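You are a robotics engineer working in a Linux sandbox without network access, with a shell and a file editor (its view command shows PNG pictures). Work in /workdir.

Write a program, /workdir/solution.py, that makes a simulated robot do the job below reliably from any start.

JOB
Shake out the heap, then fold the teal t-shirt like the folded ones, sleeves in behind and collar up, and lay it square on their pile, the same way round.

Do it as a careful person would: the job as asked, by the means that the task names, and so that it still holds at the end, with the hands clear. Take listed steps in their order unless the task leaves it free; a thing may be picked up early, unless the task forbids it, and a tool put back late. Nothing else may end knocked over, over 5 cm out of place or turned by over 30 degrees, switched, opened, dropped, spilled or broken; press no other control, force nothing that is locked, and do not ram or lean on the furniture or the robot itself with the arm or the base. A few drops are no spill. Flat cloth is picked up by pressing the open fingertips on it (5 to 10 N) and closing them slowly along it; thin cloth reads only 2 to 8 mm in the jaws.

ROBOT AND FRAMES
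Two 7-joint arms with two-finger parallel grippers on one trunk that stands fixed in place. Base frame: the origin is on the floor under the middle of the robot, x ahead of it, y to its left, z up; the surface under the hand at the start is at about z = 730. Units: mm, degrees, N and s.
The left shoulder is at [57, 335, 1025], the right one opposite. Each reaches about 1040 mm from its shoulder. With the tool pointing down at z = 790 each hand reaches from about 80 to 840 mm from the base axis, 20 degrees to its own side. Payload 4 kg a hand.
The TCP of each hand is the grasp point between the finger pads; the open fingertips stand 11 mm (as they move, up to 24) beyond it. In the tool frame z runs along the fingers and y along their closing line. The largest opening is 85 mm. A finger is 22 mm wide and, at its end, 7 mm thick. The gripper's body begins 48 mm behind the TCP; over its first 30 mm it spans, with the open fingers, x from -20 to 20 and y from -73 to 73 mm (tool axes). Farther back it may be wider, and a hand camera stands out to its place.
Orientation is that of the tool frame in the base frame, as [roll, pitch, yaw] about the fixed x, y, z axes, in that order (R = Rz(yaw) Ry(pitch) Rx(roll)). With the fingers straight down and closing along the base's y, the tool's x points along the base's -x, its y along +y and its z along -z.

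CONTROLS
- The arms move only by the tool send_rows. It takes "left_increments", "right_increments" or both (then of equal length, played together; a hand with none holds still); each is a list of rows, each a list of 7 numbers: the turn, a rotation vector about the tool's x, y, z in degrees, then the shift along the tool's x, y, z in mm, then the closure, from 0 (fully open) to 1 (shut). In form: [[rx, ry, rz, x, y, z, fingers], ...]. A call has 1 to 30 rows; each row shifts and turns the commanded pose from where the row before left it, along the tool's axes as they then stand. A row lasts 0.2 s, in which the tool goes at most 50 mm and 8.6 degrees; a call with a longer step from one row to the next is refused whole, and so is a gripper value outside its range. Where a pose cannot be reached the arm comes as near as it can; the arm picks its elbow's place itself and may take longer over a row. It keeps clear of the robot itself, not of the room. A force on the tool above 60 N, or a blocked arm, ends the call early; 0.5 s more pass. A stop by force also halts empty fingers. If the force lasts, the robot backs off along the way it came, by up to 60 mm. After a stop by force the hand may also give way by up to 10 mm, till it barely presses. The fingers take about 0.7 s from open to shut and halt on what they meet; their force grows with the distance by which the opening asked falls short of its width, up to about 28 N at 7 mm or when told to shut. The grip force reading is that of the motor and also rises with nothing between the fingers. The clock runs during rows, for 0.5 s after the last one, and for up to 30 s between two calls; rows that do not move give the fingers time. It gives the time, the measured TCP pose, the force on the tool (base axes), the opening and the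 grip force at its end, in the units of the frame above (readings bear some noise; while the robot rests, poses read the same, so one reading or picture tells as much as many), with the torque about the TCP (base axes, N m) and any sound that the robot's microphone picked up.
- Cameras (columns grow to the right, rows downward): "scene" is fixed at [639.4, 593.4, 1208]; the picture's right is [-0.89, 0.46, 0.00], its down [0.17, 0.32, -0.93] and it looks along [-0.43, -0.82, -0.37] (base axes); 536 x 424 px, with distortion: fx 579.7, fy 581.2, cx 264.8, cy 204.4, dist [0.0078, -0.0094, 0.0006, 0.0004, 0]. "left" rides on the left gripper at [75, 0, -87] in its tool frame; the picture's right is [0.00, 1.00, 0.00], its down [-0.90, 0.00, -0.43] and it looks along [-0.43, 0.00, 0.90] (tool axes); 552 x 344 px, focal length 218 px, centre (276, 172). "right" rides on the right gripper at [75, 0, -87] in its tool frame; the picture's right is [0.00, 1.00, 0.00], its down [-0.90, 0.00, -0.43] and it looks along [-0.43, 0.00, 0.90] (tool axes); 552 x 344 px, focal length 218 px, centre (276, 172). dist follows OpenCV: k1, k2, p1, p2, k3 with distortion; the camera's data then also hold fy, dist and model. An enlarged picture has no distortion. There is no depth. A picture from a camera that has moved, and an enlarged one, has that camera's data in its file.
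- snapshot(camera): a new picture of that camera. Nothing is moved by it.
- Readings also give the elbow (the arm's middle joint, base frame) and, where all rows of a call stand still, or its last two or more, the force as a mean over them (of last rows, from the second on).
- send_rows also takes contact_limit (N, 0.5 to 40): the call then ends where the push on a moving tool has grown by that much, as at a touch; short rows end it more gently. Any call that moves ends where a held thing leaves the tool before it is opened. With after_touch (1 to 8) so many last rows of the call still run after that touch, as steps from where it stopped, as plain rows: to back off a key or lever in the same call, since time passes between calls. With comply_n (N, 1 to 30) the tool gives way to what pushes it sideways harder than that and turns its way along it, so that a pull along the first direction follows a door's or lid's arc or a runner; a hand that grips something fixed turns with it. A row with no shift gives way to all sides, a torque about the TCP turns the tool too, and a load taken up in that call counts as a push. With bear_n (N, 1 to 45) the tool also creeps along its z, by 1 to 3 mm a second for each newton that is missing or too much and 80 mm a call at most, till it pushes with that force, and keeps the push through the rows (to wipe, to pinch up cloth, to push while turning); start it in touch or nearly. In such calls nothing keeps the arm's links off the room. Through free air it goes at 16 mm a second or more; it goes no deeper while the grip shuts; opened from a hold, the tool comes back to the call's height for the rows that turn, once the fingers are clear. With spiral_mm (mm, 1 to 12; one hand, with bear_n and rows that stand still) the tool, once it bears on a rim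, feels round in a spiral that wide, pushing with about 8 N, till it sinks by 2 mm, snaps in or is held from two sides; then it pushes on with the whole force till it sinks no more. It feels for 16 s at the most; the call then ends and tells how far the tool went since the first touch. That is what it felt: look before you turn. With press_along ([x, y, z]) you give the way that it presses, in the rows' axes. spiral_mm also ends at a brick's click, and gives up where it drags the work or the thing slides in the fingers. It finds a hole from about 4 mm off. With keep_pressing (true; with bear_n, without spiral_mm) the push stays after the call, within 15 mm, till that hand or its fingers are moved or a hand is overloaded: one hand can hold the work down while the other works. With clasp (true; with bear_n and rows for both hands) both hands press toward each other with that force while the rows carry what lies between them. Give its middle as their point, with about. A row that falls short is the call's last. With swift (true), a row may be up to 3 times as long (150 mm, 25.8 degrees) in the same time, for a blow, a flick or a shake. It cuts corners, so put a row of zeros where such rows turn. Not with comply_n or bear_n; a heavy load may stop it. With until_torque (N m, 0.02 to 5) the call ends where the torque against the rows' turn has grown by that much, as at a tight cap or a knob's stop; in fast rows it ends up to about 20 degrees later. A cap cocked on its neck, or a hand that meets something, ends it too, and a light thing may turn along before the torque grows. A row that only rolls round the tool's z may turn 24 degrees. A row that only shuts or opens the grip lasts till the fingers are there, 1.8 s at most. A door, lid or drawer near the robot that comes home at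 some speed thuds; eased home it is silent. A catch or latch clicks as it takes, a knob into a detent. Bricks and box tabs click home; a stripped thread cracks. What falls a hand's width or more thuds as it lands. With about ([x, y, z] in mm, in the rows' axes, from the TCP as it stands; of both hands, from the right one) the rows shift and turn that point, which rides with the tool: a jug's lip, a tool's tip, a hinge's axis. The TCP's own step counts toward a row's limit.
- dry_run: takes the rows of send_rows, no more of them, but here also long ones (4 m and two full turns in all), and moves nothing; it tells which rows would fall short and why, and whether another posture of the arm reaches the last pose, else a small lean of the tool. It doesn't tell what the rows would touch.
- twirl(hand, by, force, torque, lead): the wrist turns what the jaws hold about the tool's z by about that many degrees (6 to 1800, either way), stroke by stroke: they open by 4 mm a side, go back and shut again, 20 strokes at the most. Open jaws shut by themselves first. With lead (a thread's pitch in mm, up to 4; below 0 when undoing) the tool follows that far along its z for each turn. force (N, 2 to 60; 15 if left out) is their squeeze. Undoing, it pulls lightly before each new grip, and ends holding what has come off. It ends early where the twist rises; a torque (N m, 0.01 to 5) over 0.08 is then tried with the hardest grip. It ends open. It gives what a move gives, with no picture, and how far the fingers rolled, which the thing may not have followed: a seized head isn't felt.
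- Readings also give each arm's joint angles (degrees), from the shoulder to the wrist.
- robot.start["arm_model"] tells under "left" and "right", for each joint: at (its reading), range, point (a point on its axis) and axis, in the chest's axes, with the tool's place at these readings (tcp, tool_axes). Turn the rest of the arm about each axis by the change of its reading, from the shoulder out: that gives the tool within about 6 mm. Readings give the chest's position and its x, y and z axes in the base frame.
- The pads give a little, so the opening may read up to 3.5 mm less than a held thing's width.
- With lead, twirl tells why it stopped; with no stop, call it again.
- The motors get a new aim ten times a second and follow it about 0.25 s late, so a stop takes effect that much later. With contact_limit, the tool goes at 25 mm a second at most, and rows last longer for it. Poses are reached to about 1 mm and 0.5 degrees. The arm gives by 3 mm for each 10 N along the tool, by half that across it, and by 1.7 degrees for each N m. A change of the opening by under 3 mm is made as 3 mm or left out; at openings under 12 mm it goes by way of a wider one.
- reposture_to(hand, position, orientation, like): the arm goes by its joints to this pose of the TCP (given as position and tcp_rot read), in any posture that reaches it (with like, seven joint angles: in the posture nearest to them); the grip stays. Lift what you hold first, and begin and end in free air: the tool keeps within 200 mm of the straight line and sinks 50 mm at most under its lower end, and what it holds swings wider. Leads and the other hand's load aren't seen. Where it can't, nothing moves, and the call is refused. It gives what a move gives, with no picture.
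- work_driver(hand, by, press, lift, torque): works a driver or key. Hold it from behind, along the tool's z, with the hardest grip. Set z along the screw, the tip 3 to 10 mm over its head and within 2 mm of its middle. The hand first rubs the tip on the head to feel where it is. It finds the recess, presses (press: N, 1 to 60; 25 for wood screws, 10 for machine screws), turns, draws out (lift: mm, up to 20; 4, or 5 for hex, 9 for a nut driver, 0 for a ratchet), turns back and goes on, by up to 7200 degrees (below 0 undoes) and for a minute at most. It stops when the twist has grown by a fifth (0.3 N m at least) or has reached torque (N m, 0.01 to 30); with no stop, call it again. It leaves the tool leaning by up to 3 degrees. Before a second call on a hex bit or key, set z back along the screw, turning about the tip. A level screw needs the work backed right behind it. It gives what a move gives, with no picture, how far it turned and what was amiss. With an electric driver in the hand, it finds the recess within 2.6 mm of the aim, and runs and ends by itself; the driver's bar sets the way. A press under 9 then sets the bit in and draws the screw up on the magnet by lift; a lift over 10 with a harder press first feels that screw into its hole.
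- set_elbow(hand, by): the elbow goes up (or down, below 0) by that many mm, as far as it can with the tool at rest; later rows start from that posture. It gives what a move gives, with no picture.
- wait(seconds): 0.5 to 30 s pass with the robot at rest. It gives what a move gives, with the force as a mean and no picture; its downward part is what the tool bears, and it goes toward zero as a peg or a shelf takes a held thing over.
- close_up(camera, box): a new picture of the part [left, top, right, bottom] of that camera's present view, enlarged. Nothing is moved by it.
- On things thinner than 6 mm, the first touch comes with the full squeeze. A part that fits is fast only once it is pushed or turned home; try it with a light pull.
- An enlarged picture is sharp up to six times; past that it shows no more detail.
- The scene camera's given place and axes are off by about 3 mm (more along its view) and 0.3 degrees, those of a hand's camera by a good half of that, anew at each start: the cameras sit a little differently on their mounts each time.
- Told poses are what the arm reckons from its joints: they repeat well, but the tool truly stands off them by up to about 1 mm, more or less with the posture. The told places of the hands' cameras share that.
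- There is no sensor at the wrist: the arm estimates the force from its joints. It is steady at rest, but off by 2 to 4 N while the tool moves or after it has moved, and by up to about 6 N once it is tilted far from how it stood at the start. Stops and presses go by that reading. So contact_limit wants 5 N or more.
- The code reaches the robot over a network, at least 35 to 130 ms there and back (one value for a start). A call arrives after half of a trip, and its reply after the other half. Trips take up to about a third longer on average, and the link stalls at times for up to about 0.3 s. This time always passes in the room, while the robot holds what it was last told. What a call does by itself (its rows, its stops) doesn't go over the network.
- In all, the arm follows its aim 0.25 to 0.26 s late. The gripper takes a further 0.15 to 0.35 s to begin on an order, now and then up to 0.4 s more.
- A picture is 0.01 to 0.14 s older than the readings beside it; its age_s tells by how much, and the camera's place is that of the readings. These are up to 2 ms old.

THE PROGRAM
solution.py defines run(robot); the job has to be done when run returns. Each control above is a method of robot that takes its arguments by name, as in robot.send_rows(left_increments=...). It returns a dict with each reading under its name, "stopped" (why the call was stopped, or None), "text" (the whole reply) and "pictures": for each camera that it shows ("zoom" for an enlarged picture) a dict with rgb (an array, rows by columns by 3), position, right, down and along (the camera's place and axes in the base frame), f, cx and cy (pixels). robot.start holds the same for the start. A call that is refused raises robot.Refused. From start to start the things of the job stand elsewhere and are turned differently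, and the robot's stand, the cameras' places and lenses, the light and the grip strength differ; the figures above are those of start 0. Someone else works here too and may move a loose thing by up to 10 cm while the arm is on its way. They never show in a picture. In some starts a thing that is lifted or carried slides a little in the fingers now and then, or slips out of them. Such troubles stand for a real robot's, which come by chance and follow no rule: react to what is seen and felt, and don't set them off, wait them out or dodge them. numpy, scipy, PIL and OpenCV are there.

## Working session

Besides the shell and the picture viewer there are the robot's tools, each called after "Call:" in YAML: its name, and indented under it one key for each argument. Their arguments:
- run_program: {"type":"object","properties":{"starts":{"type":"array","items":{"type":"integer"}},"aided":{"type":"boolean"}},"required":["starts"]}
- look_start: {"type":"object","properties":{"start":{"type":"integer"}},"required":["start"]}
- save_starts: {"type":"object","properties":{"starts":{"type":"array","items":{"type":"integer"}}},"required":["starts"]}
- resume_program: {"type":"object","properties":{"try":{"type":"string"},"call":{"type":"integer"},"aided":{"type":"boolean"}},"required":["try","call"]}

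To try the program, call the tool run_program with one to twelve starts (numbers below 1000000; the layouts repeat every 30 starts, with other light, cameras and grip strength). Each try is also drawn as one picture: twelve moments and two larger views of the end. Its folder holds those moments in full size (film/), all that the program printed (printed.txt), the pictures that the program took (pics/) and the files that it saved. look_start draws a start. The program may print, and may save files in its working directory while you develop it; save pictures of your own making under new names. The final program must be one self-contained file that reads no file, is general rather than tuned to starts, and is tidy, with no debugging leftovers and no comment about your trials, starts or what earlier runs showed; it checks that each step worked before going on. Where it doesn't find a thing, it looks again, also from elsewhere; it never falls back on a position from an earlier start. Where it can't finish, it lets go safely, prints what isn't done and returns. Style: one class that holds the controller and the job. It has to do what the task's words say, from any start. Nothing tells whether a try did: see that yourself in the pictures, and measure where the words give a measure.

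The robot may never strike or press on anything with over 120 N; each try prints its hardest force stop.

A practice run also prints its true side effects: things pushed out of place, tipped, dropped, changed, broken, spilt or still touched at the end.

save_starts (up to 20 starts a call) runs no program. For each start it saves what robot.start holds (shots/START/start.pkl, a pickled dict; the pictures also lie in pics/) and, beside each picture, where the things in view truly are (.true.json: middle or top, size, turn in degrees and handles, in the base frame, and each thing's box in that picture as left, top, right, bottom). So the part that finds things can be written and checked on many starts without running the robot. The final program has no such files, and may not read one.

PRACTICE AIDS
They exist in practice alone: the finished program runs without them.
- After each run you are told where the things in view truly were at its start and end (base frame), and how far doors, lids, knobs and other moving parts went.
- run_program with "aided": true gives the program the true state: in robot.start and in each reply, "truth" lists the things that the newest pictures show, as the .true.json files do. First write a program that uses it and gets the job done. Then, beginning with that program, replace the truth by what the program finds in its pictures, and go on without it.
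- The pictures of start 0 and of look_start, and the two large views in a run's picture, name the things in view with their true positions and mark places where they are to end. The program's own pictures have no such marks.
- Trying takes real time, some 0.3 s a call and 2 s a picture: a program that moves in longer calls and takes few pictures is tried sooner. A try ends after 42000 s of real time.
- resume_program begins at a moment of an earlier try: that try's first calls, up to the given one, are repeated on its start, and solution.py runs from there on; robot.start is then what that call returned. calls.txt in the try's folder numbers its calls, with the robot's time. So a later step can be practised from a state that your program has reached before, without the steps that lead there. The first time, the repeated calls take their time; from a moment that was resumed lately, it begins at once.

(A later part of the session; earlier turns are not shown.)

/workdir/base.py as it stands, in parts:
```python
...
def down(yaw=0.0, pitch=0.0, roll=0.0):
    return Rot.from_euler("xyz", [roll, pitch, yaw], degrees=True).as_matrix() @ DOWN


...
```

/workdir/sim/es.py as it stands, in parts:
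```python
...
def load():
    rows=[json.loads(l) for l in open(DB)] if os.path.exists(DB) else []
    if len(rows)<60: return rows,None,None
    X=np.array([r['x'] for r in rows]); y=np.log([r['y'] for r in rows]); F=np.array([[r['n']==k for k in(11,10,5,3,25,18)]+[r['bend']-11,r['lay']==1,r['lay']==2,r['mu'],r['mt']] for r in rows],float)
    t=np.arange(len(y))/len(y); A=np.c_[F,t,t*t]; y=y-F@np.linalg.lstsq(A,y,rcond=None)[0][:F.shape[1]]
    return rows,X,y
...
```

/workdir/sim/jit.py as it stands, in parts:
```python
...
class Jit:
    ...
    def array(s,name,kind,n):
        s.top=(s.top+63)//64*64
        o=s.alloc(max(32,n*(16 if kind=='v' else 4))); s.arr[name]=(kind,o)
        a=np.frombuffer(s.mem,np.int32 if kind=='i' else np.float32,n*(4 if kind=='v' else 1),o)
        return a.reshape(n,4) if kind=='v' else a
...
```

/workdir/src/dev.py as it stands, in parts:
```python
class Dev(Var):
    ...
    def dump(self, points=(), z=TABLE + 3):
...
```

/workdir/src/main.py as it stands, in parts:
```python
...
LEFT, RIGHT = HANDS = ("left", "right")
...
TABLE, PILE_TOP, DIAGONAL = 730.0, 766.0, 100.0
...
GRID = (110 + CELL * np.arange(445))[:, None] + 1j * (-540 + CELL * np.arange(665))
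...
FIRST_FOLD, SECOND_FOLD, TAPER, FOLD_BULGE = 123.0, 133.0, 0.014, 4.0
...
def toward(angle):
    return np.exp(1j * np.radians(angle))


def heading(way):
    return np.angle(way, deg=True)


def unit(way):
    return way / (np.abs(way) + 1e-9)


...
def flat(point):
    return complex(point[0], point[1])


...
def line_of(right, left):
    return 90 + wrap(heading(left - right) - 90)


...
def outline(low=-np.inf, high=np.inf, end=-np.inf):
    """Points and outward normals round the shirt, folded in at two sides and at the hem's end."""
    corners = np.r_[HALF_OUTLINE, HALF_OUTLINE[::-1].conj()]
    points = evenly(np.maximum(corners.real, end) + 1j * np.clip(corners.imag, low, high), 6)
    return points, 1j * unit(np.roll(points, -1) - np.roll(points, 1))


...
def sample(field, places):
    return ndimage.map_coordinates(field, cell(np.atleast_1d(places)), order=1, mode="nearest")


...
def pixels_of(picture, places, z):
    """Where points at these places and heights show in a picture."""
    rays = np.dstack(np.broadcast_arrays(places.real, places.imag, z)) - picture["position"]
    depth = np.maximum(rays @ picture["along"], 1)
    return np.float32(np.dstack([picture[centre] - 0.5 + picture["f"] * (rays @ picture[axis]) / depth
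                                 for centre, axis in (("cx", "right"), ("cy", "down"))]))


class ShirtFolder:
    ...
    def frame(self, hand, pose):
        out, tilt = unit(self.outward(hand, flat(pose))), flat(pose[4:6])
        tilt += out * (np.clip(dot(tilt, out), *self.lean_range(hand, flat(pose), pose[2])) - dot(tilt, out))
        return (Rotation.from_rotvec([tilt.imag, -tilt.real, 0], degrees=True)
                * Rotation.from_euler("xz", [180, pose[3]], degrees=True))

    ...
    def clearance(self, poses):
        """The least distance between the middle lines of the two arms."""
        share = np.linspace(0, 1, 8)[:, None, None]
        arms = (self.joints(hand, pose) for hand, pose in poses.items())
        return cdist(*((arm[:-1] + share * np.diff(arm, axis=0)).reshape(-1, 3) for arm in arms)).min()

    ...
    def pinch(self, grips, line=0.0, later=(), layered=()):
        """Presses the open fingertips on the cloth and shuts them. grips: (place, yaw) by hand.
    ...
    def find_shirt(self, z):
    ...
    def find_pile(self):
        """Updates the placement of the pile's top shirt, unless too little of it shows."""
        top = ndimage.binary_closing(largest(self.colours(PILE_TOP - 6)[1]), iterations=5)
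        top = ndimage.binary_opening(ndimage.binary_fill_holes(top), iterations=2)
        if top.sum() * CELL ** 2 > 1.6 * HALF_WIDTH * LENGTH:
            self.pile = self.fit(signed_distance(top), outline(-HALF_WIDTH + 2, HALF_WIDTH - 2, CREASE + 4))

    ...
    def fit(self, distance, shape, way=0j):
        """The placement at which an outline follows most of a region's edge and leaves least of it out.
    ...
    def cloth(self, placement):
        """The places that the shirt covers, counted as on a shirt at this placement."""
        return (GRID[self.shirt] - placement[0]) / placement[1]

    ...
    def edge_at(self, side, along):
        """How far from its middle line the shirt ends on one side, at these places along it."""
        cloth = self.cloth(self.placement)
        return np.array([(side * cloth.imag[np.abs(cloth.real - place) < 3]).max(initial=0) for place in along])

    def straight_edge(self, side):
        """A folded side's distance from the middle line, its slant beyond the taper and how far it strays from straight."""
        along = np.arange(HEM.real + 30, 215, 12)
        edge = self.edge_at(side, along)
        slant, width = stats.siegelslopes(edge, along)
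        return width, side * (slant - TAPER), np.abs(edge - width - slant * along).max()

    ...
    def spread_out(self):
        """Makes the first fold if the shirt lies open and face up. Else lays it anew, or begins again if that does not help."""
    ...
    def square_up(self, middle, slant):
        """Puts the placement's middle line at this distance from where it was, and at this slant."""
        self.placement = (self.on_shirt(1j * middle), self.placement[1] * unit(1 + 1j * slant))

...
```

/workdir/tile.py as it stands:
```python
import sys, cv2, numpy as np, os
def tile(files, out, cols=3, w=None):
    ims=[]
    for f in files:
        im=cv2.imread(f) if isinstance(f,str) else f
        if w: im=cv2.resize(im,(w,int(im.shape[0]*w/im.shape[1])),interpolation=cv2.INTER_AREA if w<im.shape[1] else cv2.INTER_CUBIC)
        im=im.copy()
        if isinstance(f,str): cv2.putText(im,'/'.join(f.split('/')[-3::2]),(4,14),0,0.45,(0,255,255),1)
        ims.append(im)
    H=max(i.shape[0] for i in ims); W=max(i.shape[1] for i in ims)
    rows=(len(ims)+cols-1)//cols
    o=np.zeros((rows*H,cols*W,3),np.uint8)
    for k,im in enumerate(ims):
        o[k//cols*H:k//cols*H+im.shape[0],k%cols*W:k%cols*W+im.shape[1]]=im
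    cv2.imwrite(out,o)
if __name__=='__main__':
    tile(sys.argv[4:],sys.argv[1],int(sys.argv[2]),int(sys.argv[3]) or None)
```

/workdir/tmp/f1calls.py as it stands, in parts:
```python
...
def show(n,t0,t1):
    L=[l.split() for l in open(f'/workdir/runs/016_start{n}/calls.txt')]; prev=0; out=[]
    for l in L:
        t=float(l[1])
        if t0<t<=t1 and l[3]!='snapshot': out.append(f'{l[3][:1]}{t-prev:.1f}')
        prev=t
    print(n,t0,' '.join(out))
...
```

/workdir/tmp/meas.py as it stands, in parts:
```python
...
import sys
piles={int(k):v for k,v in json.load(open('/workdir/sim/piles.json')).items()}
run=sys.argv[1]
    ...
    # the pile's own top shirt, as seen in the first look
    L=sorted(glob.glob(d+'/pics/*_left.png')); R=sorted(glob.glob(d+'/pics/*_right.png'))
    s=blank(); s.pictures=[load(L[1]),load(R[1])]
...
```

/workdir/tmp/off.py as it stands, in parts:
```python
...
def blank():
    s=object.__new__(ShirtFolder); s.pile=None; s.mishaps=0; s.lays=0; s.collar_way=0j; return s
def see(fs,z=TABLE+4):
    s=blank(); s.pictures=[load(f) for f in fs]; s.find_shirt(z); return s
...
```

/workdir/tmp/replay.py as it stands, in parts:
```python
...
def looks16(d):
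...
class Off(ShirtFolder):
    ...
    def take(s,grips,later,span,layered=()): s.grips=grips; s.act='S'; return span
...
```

View /workdir/tmp/a.png

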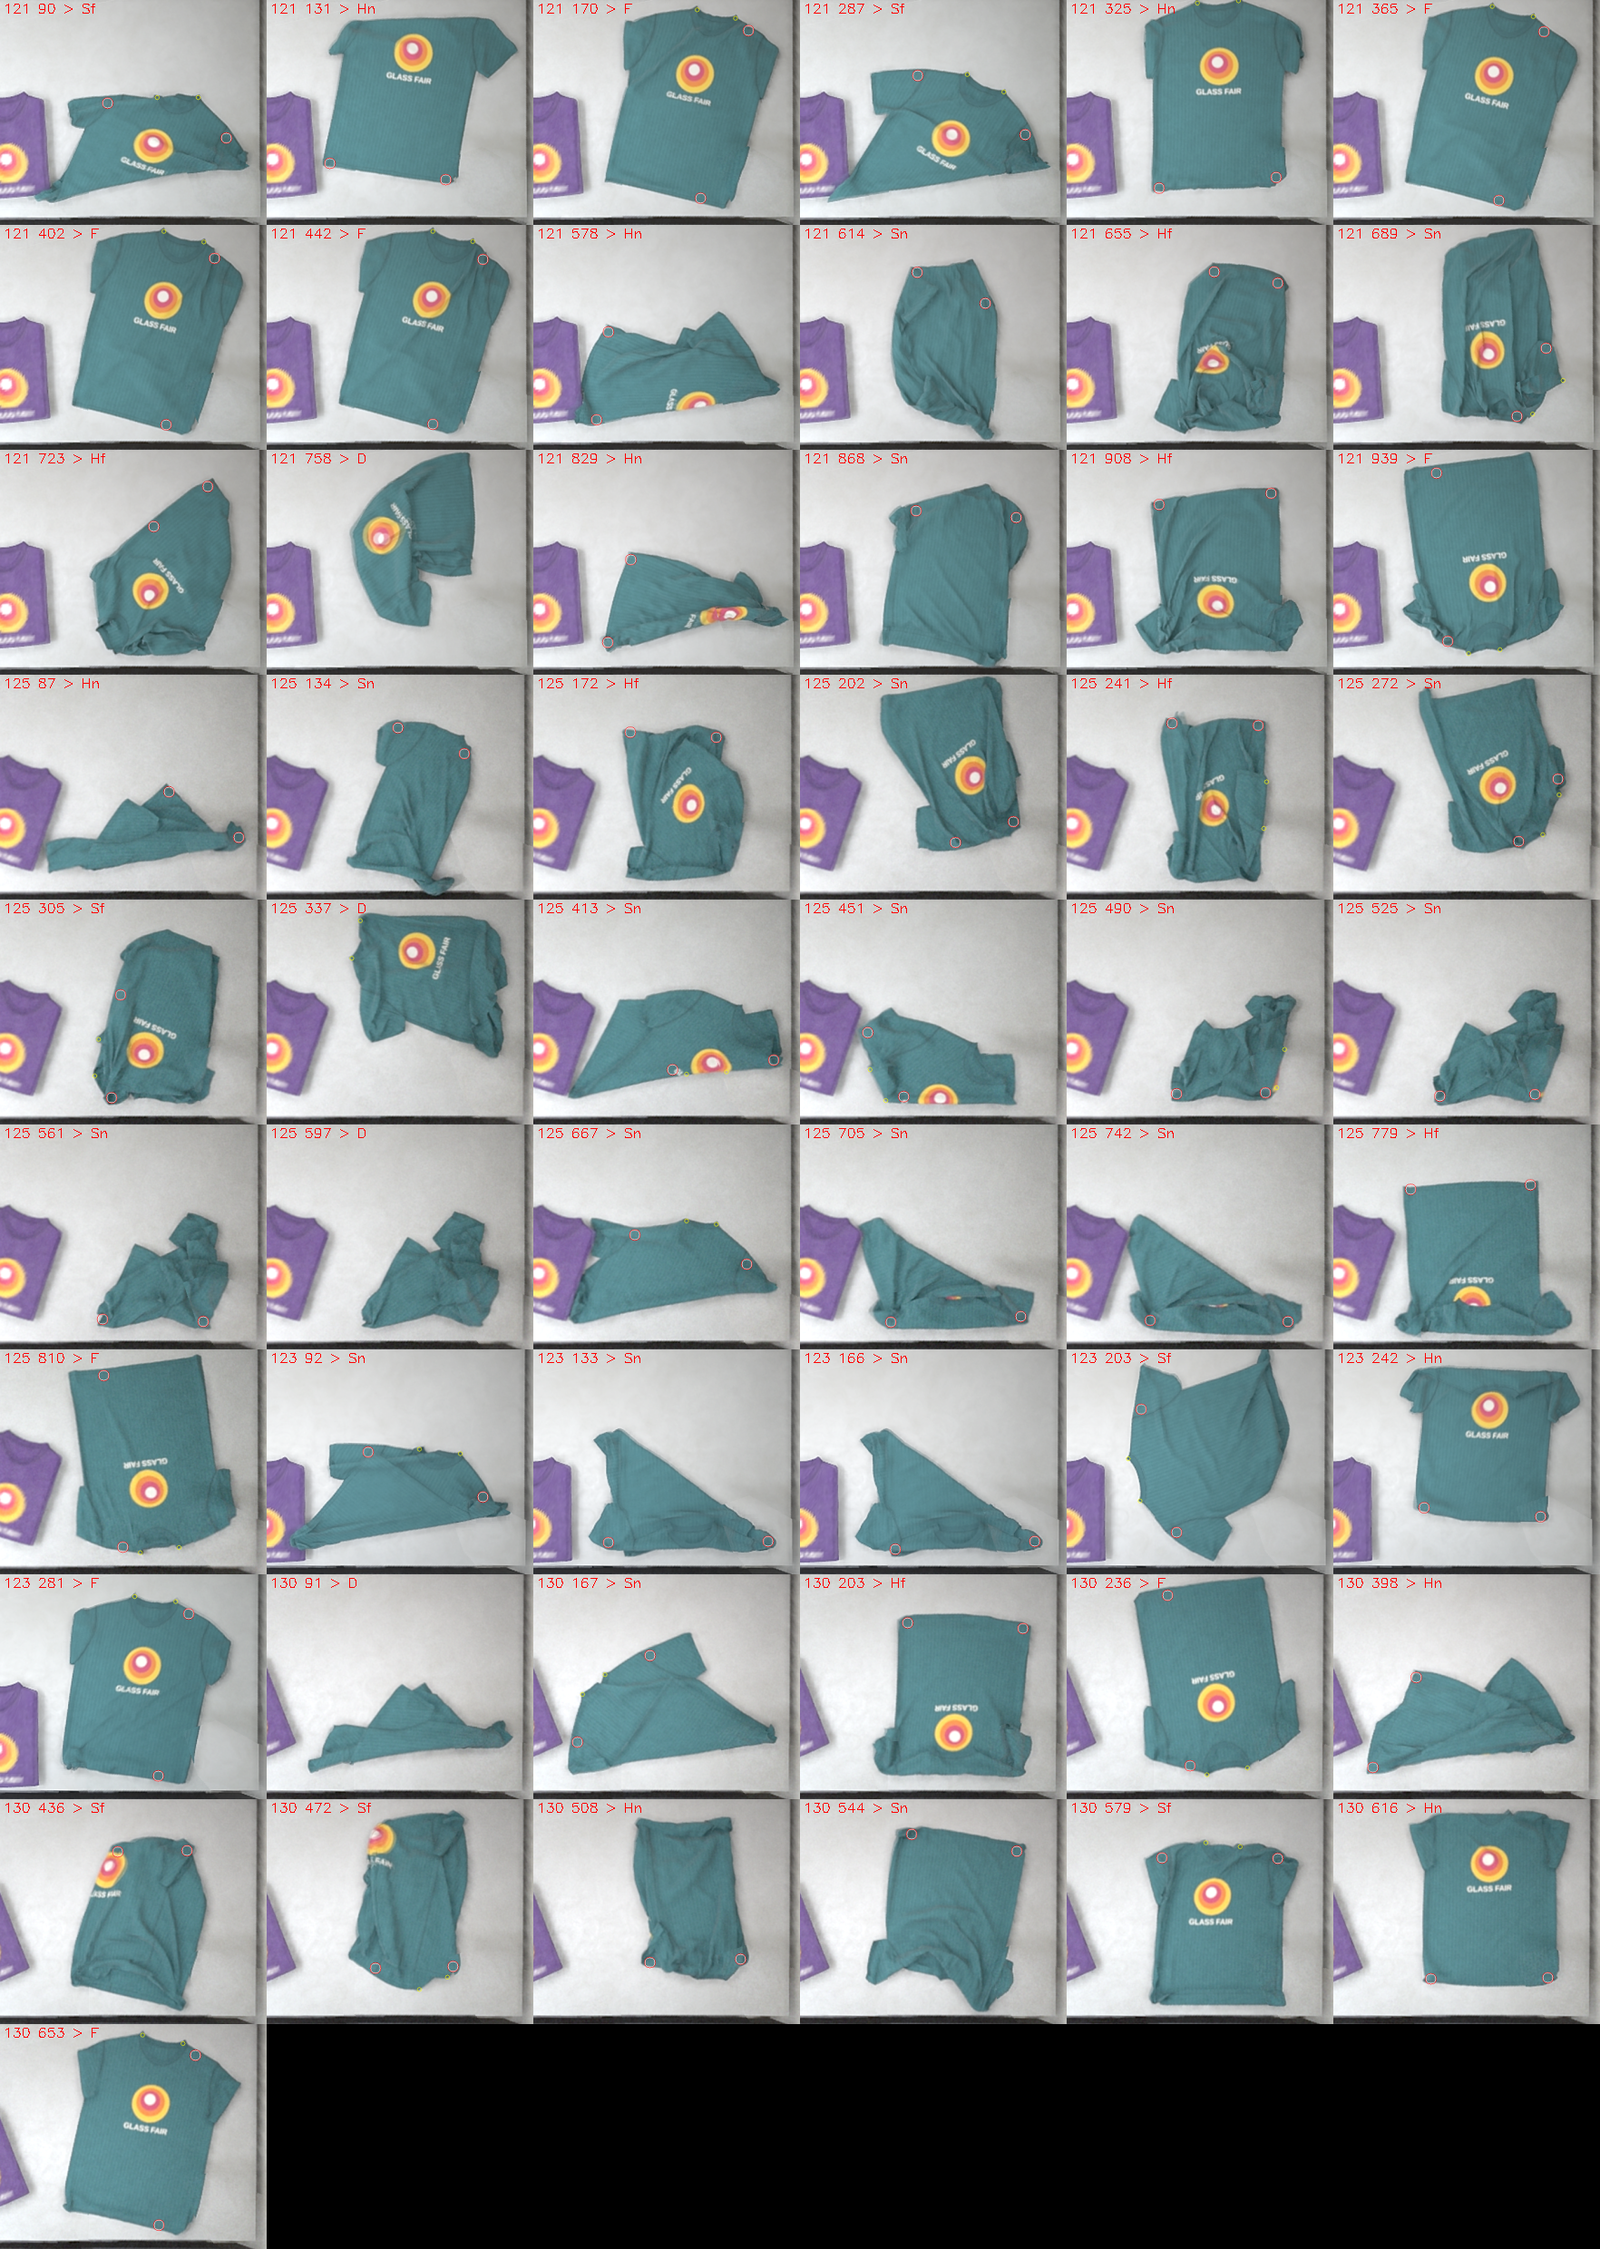

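```bash
cd /workdir/tmp; cat > flare.py <<'E'
from replay import *
piles={int(k):v for k,v in json.load(open('/workdir/sim/piles.json')).items()}
ims=[]
for n in range(120,132):
    d=f'/workdir/runs/016_start{n}'; L=looks16(d); s=see(L[-2]['fs']); s.placement=s.fit(s.distance,outline(-FIRST_FOLD-FOLD_BULGE,SECOND_FOLD),-1j)
    ws,sl,st=zip(*(s.straight_edge(sd) for sd in (1,-1))); s.square_up((ws[0]-ws[1])/2,np.mean(sl)); top_=s.cloth(s.placement).real.max()
    al=top_-np.array([55,100,160,230,300,340,400,500,620]); A=np.array([s.edge_at(sd,al) for sd in (1,-1)])
    x,y,a=piles[n%30][:3]; p=blank(); p.pictures=[load(sorted(glob.glob(d+'/pics/*_left.png'))[-1])]; p.find_shirt(782); p.placement=(complex(x,y),toward(a)); t=p.cloth(p.placement).real.max()
    B=np.array([p.edge_at(sd,t-np.array([55,100,160,230,300,330])) for sd in (1,-1)])
    print(n,'strip',A.sum(0).round().astype(int),'packet',B.sum(0).round().astype(int),'mid',((B[0]-B[1])/2).round().astype(int))
E
python3 flare.py
```

```text
120 strip [280 274 270 262 260 260 260 262 262] packet [289 287 277 273 271 271] mid [-8 -4 -3  4  0  2]
121 strip [272 268 272 270 272 270 270 268 266] packet [295 283 279 277 277 271] mid [ 8  9  7  7  2 -3]
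122 strip [270 268 264 258 258 258 256 258 258] packet [288 281 275 265 261 263] mid [15 14 12 10  4  1]
123 strip [270 266 260 254 256 256 256 254 256] packet [286 280 272 266 262 256] mid [-4 -2 -3 -1 -4 -4]
124 strip [266 266 262 258 258 258 258 258 258] packet [282 276 274 272 266 262] mid [ 6  6  8 10  6  7]
125 strip [268 262 254 254 260 258 258 252 252] packet [278 273 273 264 262 263] mid [3 3 5 4 3 1]
126 strip [262 266 264 258 258 260 258 254 260] packet [293 291 277 267 266 260] mid [-8 -7 -2  2  1  2]
127 strip [260 264 260 256 258 260 260 258 256] packet [282 279 279 274 269 272] mid [6 5 8 8 7 7]
128 strip [258 258 254 250 248 248 248 246 254] packet [279 279 273 267 267 263] mid [-5 -5 -4 -1 -1 -3]
129 strip [268 266 260 254 256 256 258 256 250] packet [280 287 284 279 273 271] mid [ 2  5  6  4  1 -2]
130 strip [272 266 258 258 258 258 258 262 266] packet [284 282 272 265 262 264] mid [ 7 10  9 12 10  8]
131 strip [262 264 260 254 254 254 254 254 266] packet [272 280 284 276 264 262] mid [ 7 12 15 16 13 11]
```

```bash
cd /workdir/tmp; python3 replay.py 016 "[120,122,124,126,127,128,129,131]" b | cut -c1-110; cat > colsc.py <<'E'
from off import *
import pickle
def scored(self):
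    rim, bend, tips = self.rim(11, 25); best=(None,30)
    for first in tips:
        for last in [tip for tip in np.r_[tips, tips + len(rim)] if 48 < tip - first < 95]:
            chord = rim[last % len(rim)] - rim[first]
            walk = (rim.take(range(first - 38, last + 39), mode="wrap") - rim[first]) / unit(chord)
            neck = walk[38:-38]
            curve = np.clip(4 * neck.real * (1 - neck.real / abs(chord)) / abs(chord), 0, 1) ** 0.8
            sag = curve @ neck.imag / (curve @ curve + 1e-9)
            falls = heading(np.array([-walk[0].conj(), walk[-1] - abs(chord)]))
            raw=np.r_[abs(chord),sag,np.std(neck.imag - sag * curve),falls]
            errors = np.r_[(abs(chord) - 143) / 16, (sag - 16) / 8, np.std(neck.imag - sag * curve) / 2.5, (falls - 28) / 17]
            chest = rim[first] + chord / 2 + 120j * unit(chord)
            if errors @ errors < best[1] and sample(self.distance, chest)[0] < -45: best=((rim[first]+chord/2,chord,raw,bend[first],bend[last%len(rim)]),errors@errors)
    return best
out=[]
items=[(f'{nm} {tag}',fs,complex(*t['neck'][:2])) for nm,tag,fs,t in pickle.load(open('states.pkl','rb'))]
items+=[(f'016:{n} {L["t"]:.0f}',L['fs'],None) for f in 'ab' for n,L,b,a in pickle.load(open(f'st_016_{f}.pkl','rb'))]
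for nm,fs,neck in items:
    s=see(fs); b,e=scored(s)
    if b is None: continue
    ink=np.abs(GRID[s.ink]-b[0]).min() if s.ink.any() else 999
    # straightened crop around the candidate
    p=min(s.pictures,key=lambda p:abs(flat(p['position'])-b[0])); u,v=np.meshgrid(np.arange(-120,120,1.5),np.arange(-30,150,1.5)); g=b[0]+unit(b[1])*(u+1j*v)
    crop=cv2.remap(p['rgb'],pixels_of(p,g,TABLE+4),None,cv2.INTER_CUBIC)
    out.append((nm,e,b,ink,None if neck is None else abs(neck-b[0]),crop,s.shirt.sum()*4))
pickle.dump(out,open('colsc.pkl','wb')); print(len(out))
E
timeout 500 python3 colsc.py
```

```text
120 90 [] 0 area 184 collar False ink 0 > Sn span 400 real S
120 134 ['shoulders'] 1 area 262 collar False ink 7228 > Hf span 406 real H/F
120 168 ['hem'] 2 area 314 collar True ink 12696 > F span 613 real H/F
122 88 [] 0 area 112 collar True ink 0 > Sn span 225 real S
122 129 ['shoulders'] 1 area 94 collar False ink 0 > Sn span 314 real S
122 163 ['shoulders'] 2 area 185 collar False ink 2712 > Hf span 354 real H/F
122 196 ['hem'] 3 area 291 collar True ink 11972 > Sn span 434 real S
122 237 ['shoulders'] 4 area 279 collar False ink 11980 > Hf span 416 real H/F
122 271 ['hem'] 5 area 321 collar True ink 12180 > F span 622 real H/F
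124 87 [] 0 area 198 collar False ink 0 > Sn span 431 real S
124 130 ['shoulders'] 1 area 280 collar False ink 12072 > Hf span 419 real H/F
124 165 ['hem'] 2 area 319 collar True ink 12692 > F span 613 real H/F
126 87 [] 0 area 126 collar False ink 0 > Hn span 358 real H/F
126 124 ['hem'] 1 area 195 collar True ink 9916 > Sf span 425 real S
126 163 ['shoulders'] 2 area 258 collar False ink 9088 > Hn span 413 real H/F
126 201 ['hem'] 3 area 315 collar True ink 12024 > F span 614 real H/F
127 93 [] 0 area 161 collar False ink 8148 > Hn span 456 real H/F
127 132 ['hem'] 1 area 279 collar True ink 0 > Sn span 464 real S
127 175 ['shoulders'] 2 area 291 collar True ink 11556 > Sf span 396 real S
127 212 ['shoulders'] 3 area 299 collar True ink 11448 > Hn span 420 real H/F
127 251 ['hem'] 4 area 304 collar True ink 11504 > F span 611 real H/F
128 86 [] 0 area 250 collar True ink 0 > Hn span 408 real H/F
128 122 ['hem'] 1 area 261 collar True ink 11940 > Sf span 401 real S
128 162 ['shoulders'] 2 area 284 collar True ink 11516 > Hn span 434 real H/F
128 202 ['hem'] 3 area 310 collar True ink 12008 > F span 614 real H/F
128 361 [] 0 area 220 collar True ink 11080 > Sf span 458 real S
128 401 ['shoulders'] 1 area 313 collar True ink 11788 > Hn span 414 real H/F
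128 440 ['hem'] 2 area 316 collar True ink 11732 > F span 613 real H/F
129 85 [] 0 area 200 collar True ink 11596 > Sf span 420 real S
129 123 ['shoulders'] 1 area 280 collar True ink 11484 > Hn span 404 real H/F
129 160 ['hem'] 2 area 311 collar True ink 11832 > F span 607 real H/F
131 84 [] 0 area 208 collar True ink 11536 > Sf span 437 real S
131 122 ['shoulders'] 1 area 286 collar False ink 12388 > Hn span 402 real H/F
131 159 ['hem'] 2 area 320 collar True ink 12252 > F span 630 real H/F
283
```

```bash
cd /workdir/tmp; cat > colv.py <<'E'
from off import *
import pickle
out=sorted(pickle.load(open('colsc.pkl','rb')),key=lambda o:o[1]); ims=[]
print([ (t,sum(o[1]<t for o in out)) for t in (2,3,4,5,6,8,11,15)])
for nm,e,b,ink,err,crop,area in out:
    if e<3.0 and (err is None and area>250000 or err is not None and err<70) or e>15: continue
    im=np.ascontiguousarray(np.clip(255*(crop[:,:,::-1]/np.percentile(crop,97))**.6,0,255).astype('u1'))
    if np.median(im[:8])<np.median(im[-30:]): pass
    cv2.putText(im,nm,(2,10),0,.35,(0,0,255),1); cv2.putText(im,f'{e:.1f} a{area/1000:.0f} i{ink:.0f} '+('' if err is None else f'e{err:.0f}'),(2,114),0,.38,(0,255,255),1); ims.append(im)
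print(len(ims)); tile(ims,'a.png',11)
E
python3 colv.py
```

```text
[(2, np.int64(100)), (3, np.int64(115)), (4, np.int64(129)), (5, np.int64(139)), (6, np.int64(150)), (8, np.int64(169)), (11, np.int64(185)), (15, np.int64(212))]
104
```

View /workdir/tmp/a.png

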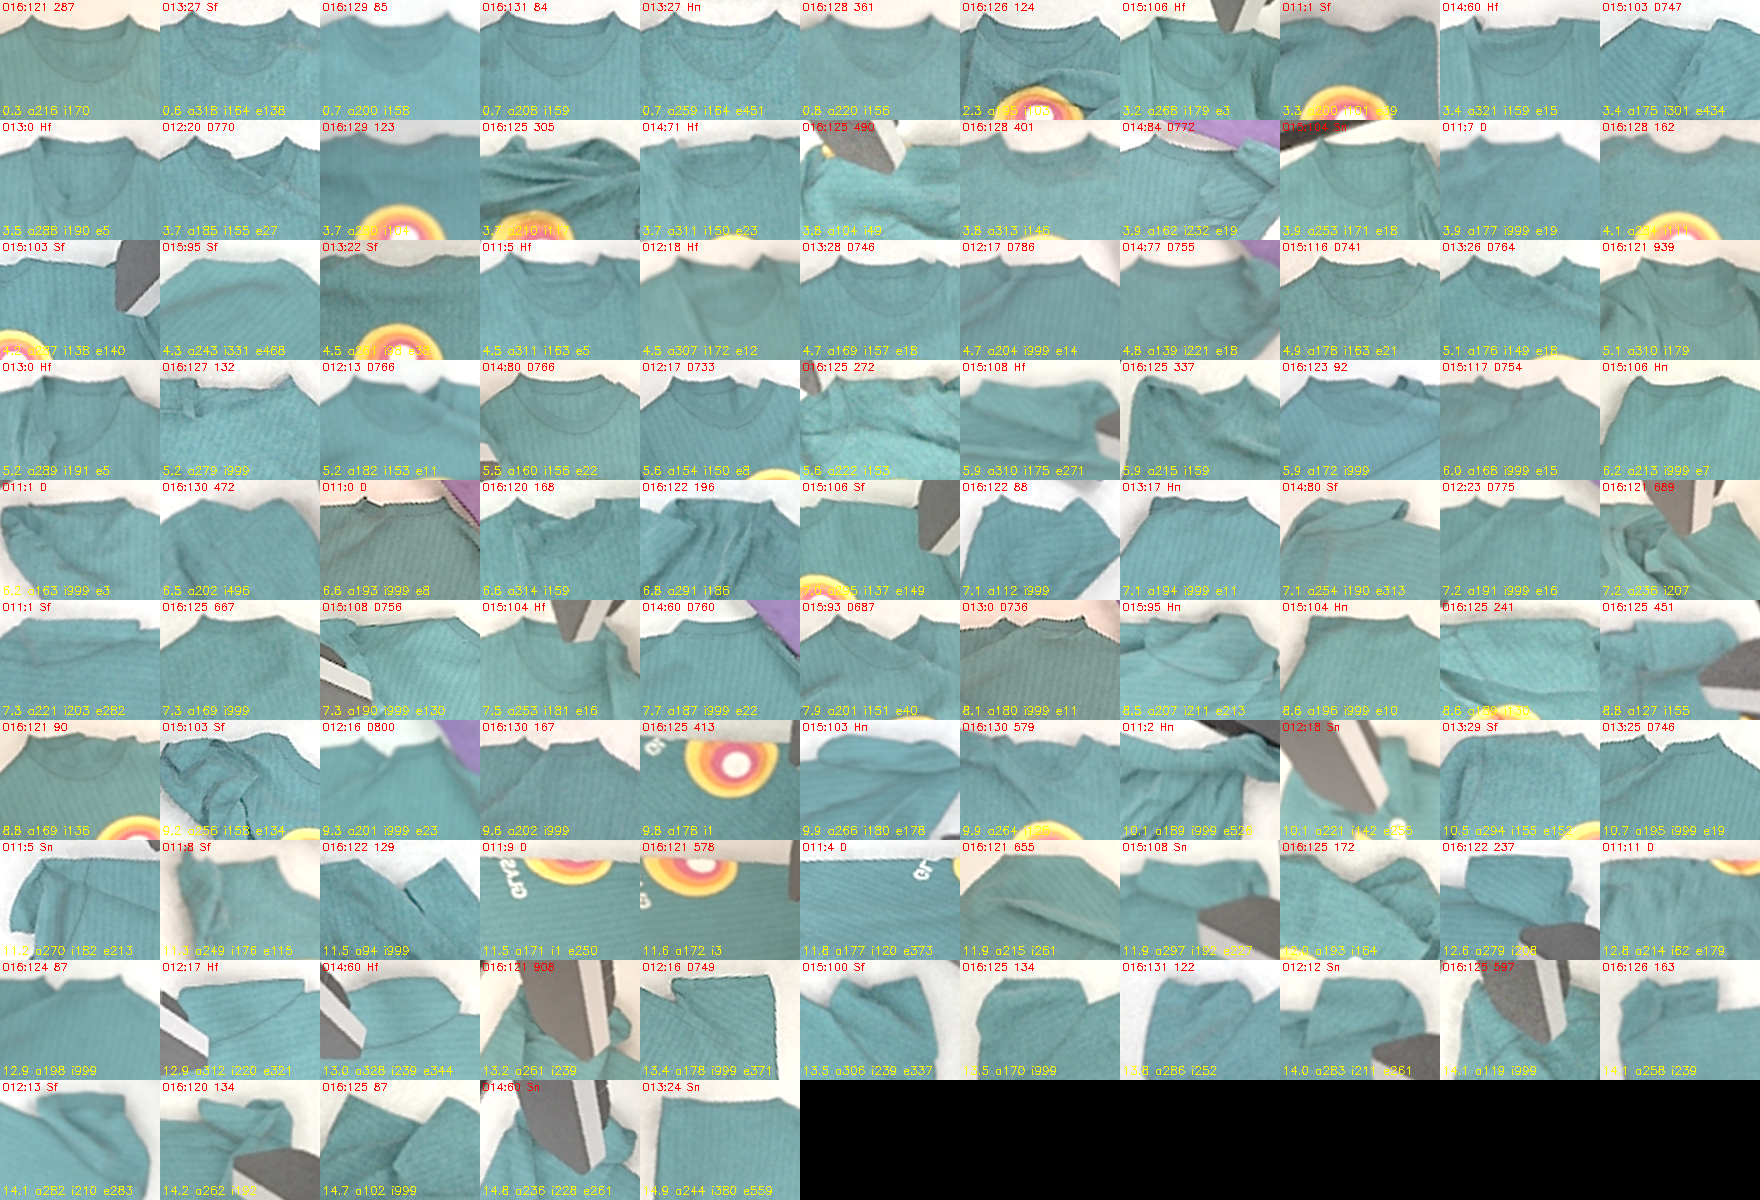

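```bash
cd /workdir/tmp; cat > leanf.py <<'E'
from replay import *
class Stop(Exception): pass
for f in 'ab':
  for n,L,before,act in pickle.load(open(f'st_016_{f}.pkl','rb')):
    if act!='F': continue
    d=f'/workdir/runs/016_start{n}'; s=Off(d); s.look_=L; s.pictures=[load(f) for f in L['fs']]; s.find_shirt(TABLE+4); s.find_pile(); s.lays,s.collar_way=list(before[0]),before[1]
    s.spread_out(); g=s.grips; line=line_of(g[RIGHT][0],g[LEFT][0]); span=abs(g[LEFT][0]-g[RIGHT][0]); mid=450-400j+span/2*1j
    s.go=lambda p:None
    def glide(down,**k): s.down=down; raise Stop
    s.glide=glide
    try: s.pinch(g,line,[(mid+a,90,span) for a in (0,468)],[LEFT])
    except Stop: pass
    C=[l.split() for l in open(d+'/calls.txt')]; prev=0; out=[]
    for l in C:
        t=float(l[1])
        if t>L['t']+.5:
            if l[3]=='snapshot': break
            if l[3]=='send_rows': out.append(f'{t-prev:.1f}')
        prev=t
    txt=''
    for h in HANDS:
        p=s.down[h]; fr=s.frame(h,p); z=fr.apply([0,0,1]); y=fr.apply([0,1,0])
        txt+=f' {h[0]} {p[0]:.0f},{p[1]:.0f} lean {np.degrees(np.arccos(-z[2])):.0f} toward {heading(flat(z)):.0f} closing {heading(flat(y))-line:.0f} roll {np.degrees(np.arcsin(y[2])):.1f} in {-sample(s.distance,flat(p))[0]:.0f} |'
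    print(n,round(L['t']),'line',round(line),txt,'clear',round(s.clearance(s.down)),' '.join(out[1:-1]))
E
python3 leanf.py
```

```text
121 170 line 164  l 255,-154 lean 0 toward -106 closing -270 roll 0.0 in 16 | r 850,-326 lean 14 toward -16 closing -90 roll 0.0 in 7 | clear 174 3.1 2.1 3.7 1.8 7.1
121 365 line 165  l 247,-148 lean nan toward -105 closing -270 roll 0.0 in 17 | r 846,-310 lean 13 toward -15 closing -90 roll 0.0 in 13 | clear 176 2.9 1.0 2.4
121 402 line 164  l 249,-150 lean 0 toward -106 closing -270 roll 0.0 in 17 | r 840,-324 lean 12 toward -16 closing -90 roll 0.0 in 10 | clear 178 3.7 1.0 2.9
121 442 line 163  l 251,-151 lean 0 toward -107 closing -270 roll 0.0 in 17 | r 836,-330 lean 12 toward -17 closing -90 roll 0.0 in 15 | clear 180 3.2 1.3 1.3 3.2 1.4 1.9 2.5 1.4 1.2 2.4 3.4 2.1 7.0
121 939 line 4  l 877,73 lean 26 toward -16 closing -110 roll 0.0 in 25 | r 278,32 lean 0 toward -86 closing -90 roll 0.0 in 12 | clear 220 3.6 3.9 1.9 7.1
125 810 line 6  l 867,71 lean 24 toward -14 closing -111 roll 0.0 in 20 | r 256,2 lean 0 toward -83 closing -90 roll 0.0 in 11 | clear 252 3.1 1.4 1.2 3.1 3.8 1.5 7.3
123 281 line 169  l 243,-124 lean 0 toward -101 closing -270 roll 0.0 in 16 | r 818,-232 lean 10 toward -11 closing -90 roll 0.0 in 13 | clear 180 2.9 3.7 1.5 7.0
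130 236 line 8  l 885,81 lean 27 toward -16 closing -113 roll 0.0 in 22 | r 278,0 lean 0 toward -82 closing -90 roll 0.0 in 13 | clear 255 3.1 1.6 3.9 1.6 7.2
130 653 line 168  l 245,-126 lean 0 toward -102 closing -270 roll 0.0 in 16 | r 848,-256 lean 14 toward -12 closing -90 roll 0.0 in 13 | clear 183 2.4 1.6 3.5 1.8 7.0
120 168 line 5  l 869,69 lean 25 toward -16 closing -111 roll 0.0 in 24 | r 258,16 lean nan toward -85 closing -90 roll 0.0 in 12 | clear 239 2.6 1.6 4.3 1.8 6.9
122 271 line 3  l 879,77 lean 26 toward -13 closing -106 roll 0.0 in 22 | r 258,50 lean 0 toward -87 closing -90 roll 0.0 in 13 | clear 209 2.7 1.6 3.9 2.0 7.1
124 165 line 6  l 881,73 lean 26 toward -16 closing -112 roll 0.0 in 24 | r 272,4 lean nan toward -83 closing -90 roll 0.0 in 13 | clear 249 2.8 1.4 1.2 3.4 2.1 1.3 2.6 1.6 4.0 1.9 7.1
126 201 line 165  l 251,-144 lean 0 toward -105 closing -270 roll 0.0 in 15 | r 844,-302 lean 13 toward -15 closing -90 roll 0.0 in 13 | clear 178 3.2 1.4 1.4 2.3 1.6 3.4 1.6 7.2
127 251 line 166  l 259,-124 lean 0 toward -104 closing -270 roll 0.0 in 16 | r 852,-272 lean 15 toward -14 closing -90 roll 0.0 in 13 | clear 186 3.3 1.4 1.2 2.7 3.7 1.8 7.2
128 202 line 169  l 269,-172 lean 15 toward -10 closing -270 roll 0.0 in 15 | r 872,-284 lean 18 toward -10 closing -90 roll 0.0 in 13 | clear 168 3.2 2.1 4.3 1.8 7.8
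128 440 line 169  l 259,-178 lean 20 toward -11 closing -270 roll 0.0 in 14 | r 860,-296 lean 16 toward -11 closing -90 roll 0.0 in 14 | clear 172 2.7 1.4 1.3 3.2 1.4 1.3 3.5 1.5 1.2 2.6 2.1 4.3 1.9 7.9
129 160 line 168  l 251,-136 lean 0 toward -102 closing -270 roll 0.0 in 17 | r 844,-266 lean 14 toward -12 closing -90 roll 0.0 in 16 | clear 176 2.9 1.4 1.1 2.4 1.5 3.7 1.5 7.1
131 159 line 167  l 253,-122 lean 0 toward -103 closing -270 roll 0.0 in 14 | r 866,-266 lean 18 toward -13 closing -90 roll 0.0 in 11 | clear 187 2.6 1.6 4.2 1.7 7.8/workdir/tmp/leanf.py:23: RuntimeWarning: invalid value encountered in arccos
  txt+=f' {h[0]} {p[0]:.0f},{p[1]:.0f} lean {np.degrees(np.arccos(-z[2])):.0f} toward {heading(flat(z)):.0f} closing {heading(flat(y))-line:.0f} roll {np.degrees(np.arcsin(y[2])):.1f} in {-sample(s.distance,flat(p))[0]:.0f} |'
```

```bash
cd /workdir; python3 - <<'E'
import re,glob,numpy as np
rows=[]
for f in sorted(glob.glob('runs/01[45]_start*/log.txt')):
    L=open(f).read().split('\n'); ctx=''; k=0; prev=None; t0=0
    for l in L:
        m=re.search(r'>> (fold_first_side|fold_second_side|lay_on_pile|lay_by_hem|lay_by_shoulders|lay_by_diagonal)',l)
        if m: ctx=m.group(1)
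        if '>> pinch' in l: k=0
        m=re.search(r'c *([\d.]+)\] sent (\d+)( bear_n)?.*\| l (-?\d+),(-?\d+),(-?\d+) e(\S+) F(\S+) w(\S+) g(\S+)',l)
        if not m: continue
        t=float(m.group(1)); F=[float(v) for v in m.group(8).split(',')]
        if m.group(3) and int(m.group(2))>=9 and ctx in('fold_first_side','fold_second_side'):
            rows.append((ctx[5:10],f[5:-8].replace('_start',':'),k,int(m.group(4)),int(m.group(6)),prev[0],F[2],prev[1],float(m.group(9)),float(m.group(10)),round(t-t0,1))); k+=1
        prev=(int(m.group(6)),F[2]); t0=t
print('ctx run try x z z0 Fz Fz0 w g dt')
for r in sorted(rows,key=lambda r:(r[0],r[3]>600,r[8])): print(*r)
E
```

```text
ctx run try x z z0 Fz Fz0 w g dt
first 014:80 0 249 756 763 8.0 3.0 0.0 30.0 2.9
first 014:61 0 257 757 764 7.0 4.0 1.9 43.0 2.5
first 015:95 1 249 755 755 8.0 0.0 2.9 7.0 2.3
first 015:93 0 240 756 763 9.0 0.0 3.0 26.0 2.8
first 015:93 1 250 757 756 9.0 4.0 3.0 10.0 3.2
first 014:80 0 256 757 763 8.0 2.0 3.2 10.0 2.8
first 014:67 0 257 756 763 8.0 1.0 3.3 12.0 3.2
first 014:67 1 266 757 756 8.0 2.0 3.3 11.0 2.6
first 015:95 0 239 755 763 8.0 0.0 3.3 5.0 3.1
first 015:95 2 259 756 755 8.0 2.0 3.3 4.0 2.9
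first 015:112 0 255 757 763 9.0 0.0 3.6 8.0 2.4
first 014:67 2 274 756 756 7.0 2.0 3.7 12.0 3.2
first 014:61 1 268 756 759 9.0 3.0 4.2 42.0 3.2
first 014:80 1 266 756 757 7.0 2.0 4.3 7.0 2.4
first 015:112 1 265 757 756 7.0 1.0 4.4 11.0 2.9
first 015:103 0 255 756 763 7.0 -1.0 4.9 4.0 2.4
first 014:68 0 253 757 762 8.0 -1.0 5.2 5.0 2.9
first 015:104 0 245 757 763 8.0 1.0 5.2 6.0 2.4
first 015:93 2 258 757 757 9.0 0.0 5.3 20.0 2.4
first 015:95 3 268 757 756 10.0 0.0 5.3 4.0 2.4
first 015:116 0 256 756 763 10.0 1.0 5.5 6.0 2.5
first 015:100 0 254 758 763 7.0 -0.0 5.9 13.0 2.9
first 014:71 0 858 760 761 7.0 2.0 3.1 35.0 3.2
first 015:90 0 885 758 761 8.0 1.0 3.1 4.0 2.6
first 015:115 0 876 758 759 7.0 -0.0 3.9 40.0 3.0
first 014:71 1 849 759 758 8.0 3.0 4.3 7.0 3.2
first 015:117 0 872 761 762 6.0 -0.0 4.3 39.0 2.6
first 015:108 0 873 759 761 8.0 0.0 4.4 4.0 3.5
first 015:90 1 877 759 758 8.0 4.0 4.4 25.0 2.7
secon 014:61 0 702 757 763 7.0 2.0 1.9 43.0 2.5
secon 015:117 0 673 756 764 8.0 -1.0 2.3 14.0 2.3
secon 015:95 0 667 756 763 8.0 2.0 2.4 6.0 2.3
secon 015:117 1 676 757 756 8.0 4.0 3.1 8.0 3.1
secon 014:61 1 703 756 756 10.0 3.0 3.4 43.0 3.3
secon 014:80 0 708 756 763 8.0 1.0 3.5 9.0 2.9
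secon 015:104 0 687 757 763 8.0 1.0 3.6 24.0 3.2
secon 015:112 0 676 757 763 10.0 -0.0 3.9 45.0 3.0
secon 015:117 2 675 757 756 7.0 5.0 3.9 8.0 2.4
secon 014:67 0 703 757 763 8.0 -0.0 4.1 41.0 3.0
secon 015:93 0 682 756 763 8.0 0.0 4.2 27.0 2.9
secon 014:71 0 712 757 763 8.0 -0.0 4.3 9.0 2.4
secon 015:115 0 664 756 763 9.0 -0.0 4.4 11.0 2.8
secon 015:90 0 652 756 763 6.0 -1.0 4.4 5.0 2.3
secon 014:68 0 699 756 762 8.0 -0.0 4.8 5.0 3.0
secon 015:116 0 670 757 763 7.0 -1.0 4.8 6.0 2.4
secon 014:80 1 708 756 755 8.0 3.0 4.9 7.0 2.4
secon 015:95 1 668 756 756 9.0 2.0 5.3 4.0 2.4
secon 015:100 0 691 758 763 8.0 -0.0 6.2 12.0 3.3
```

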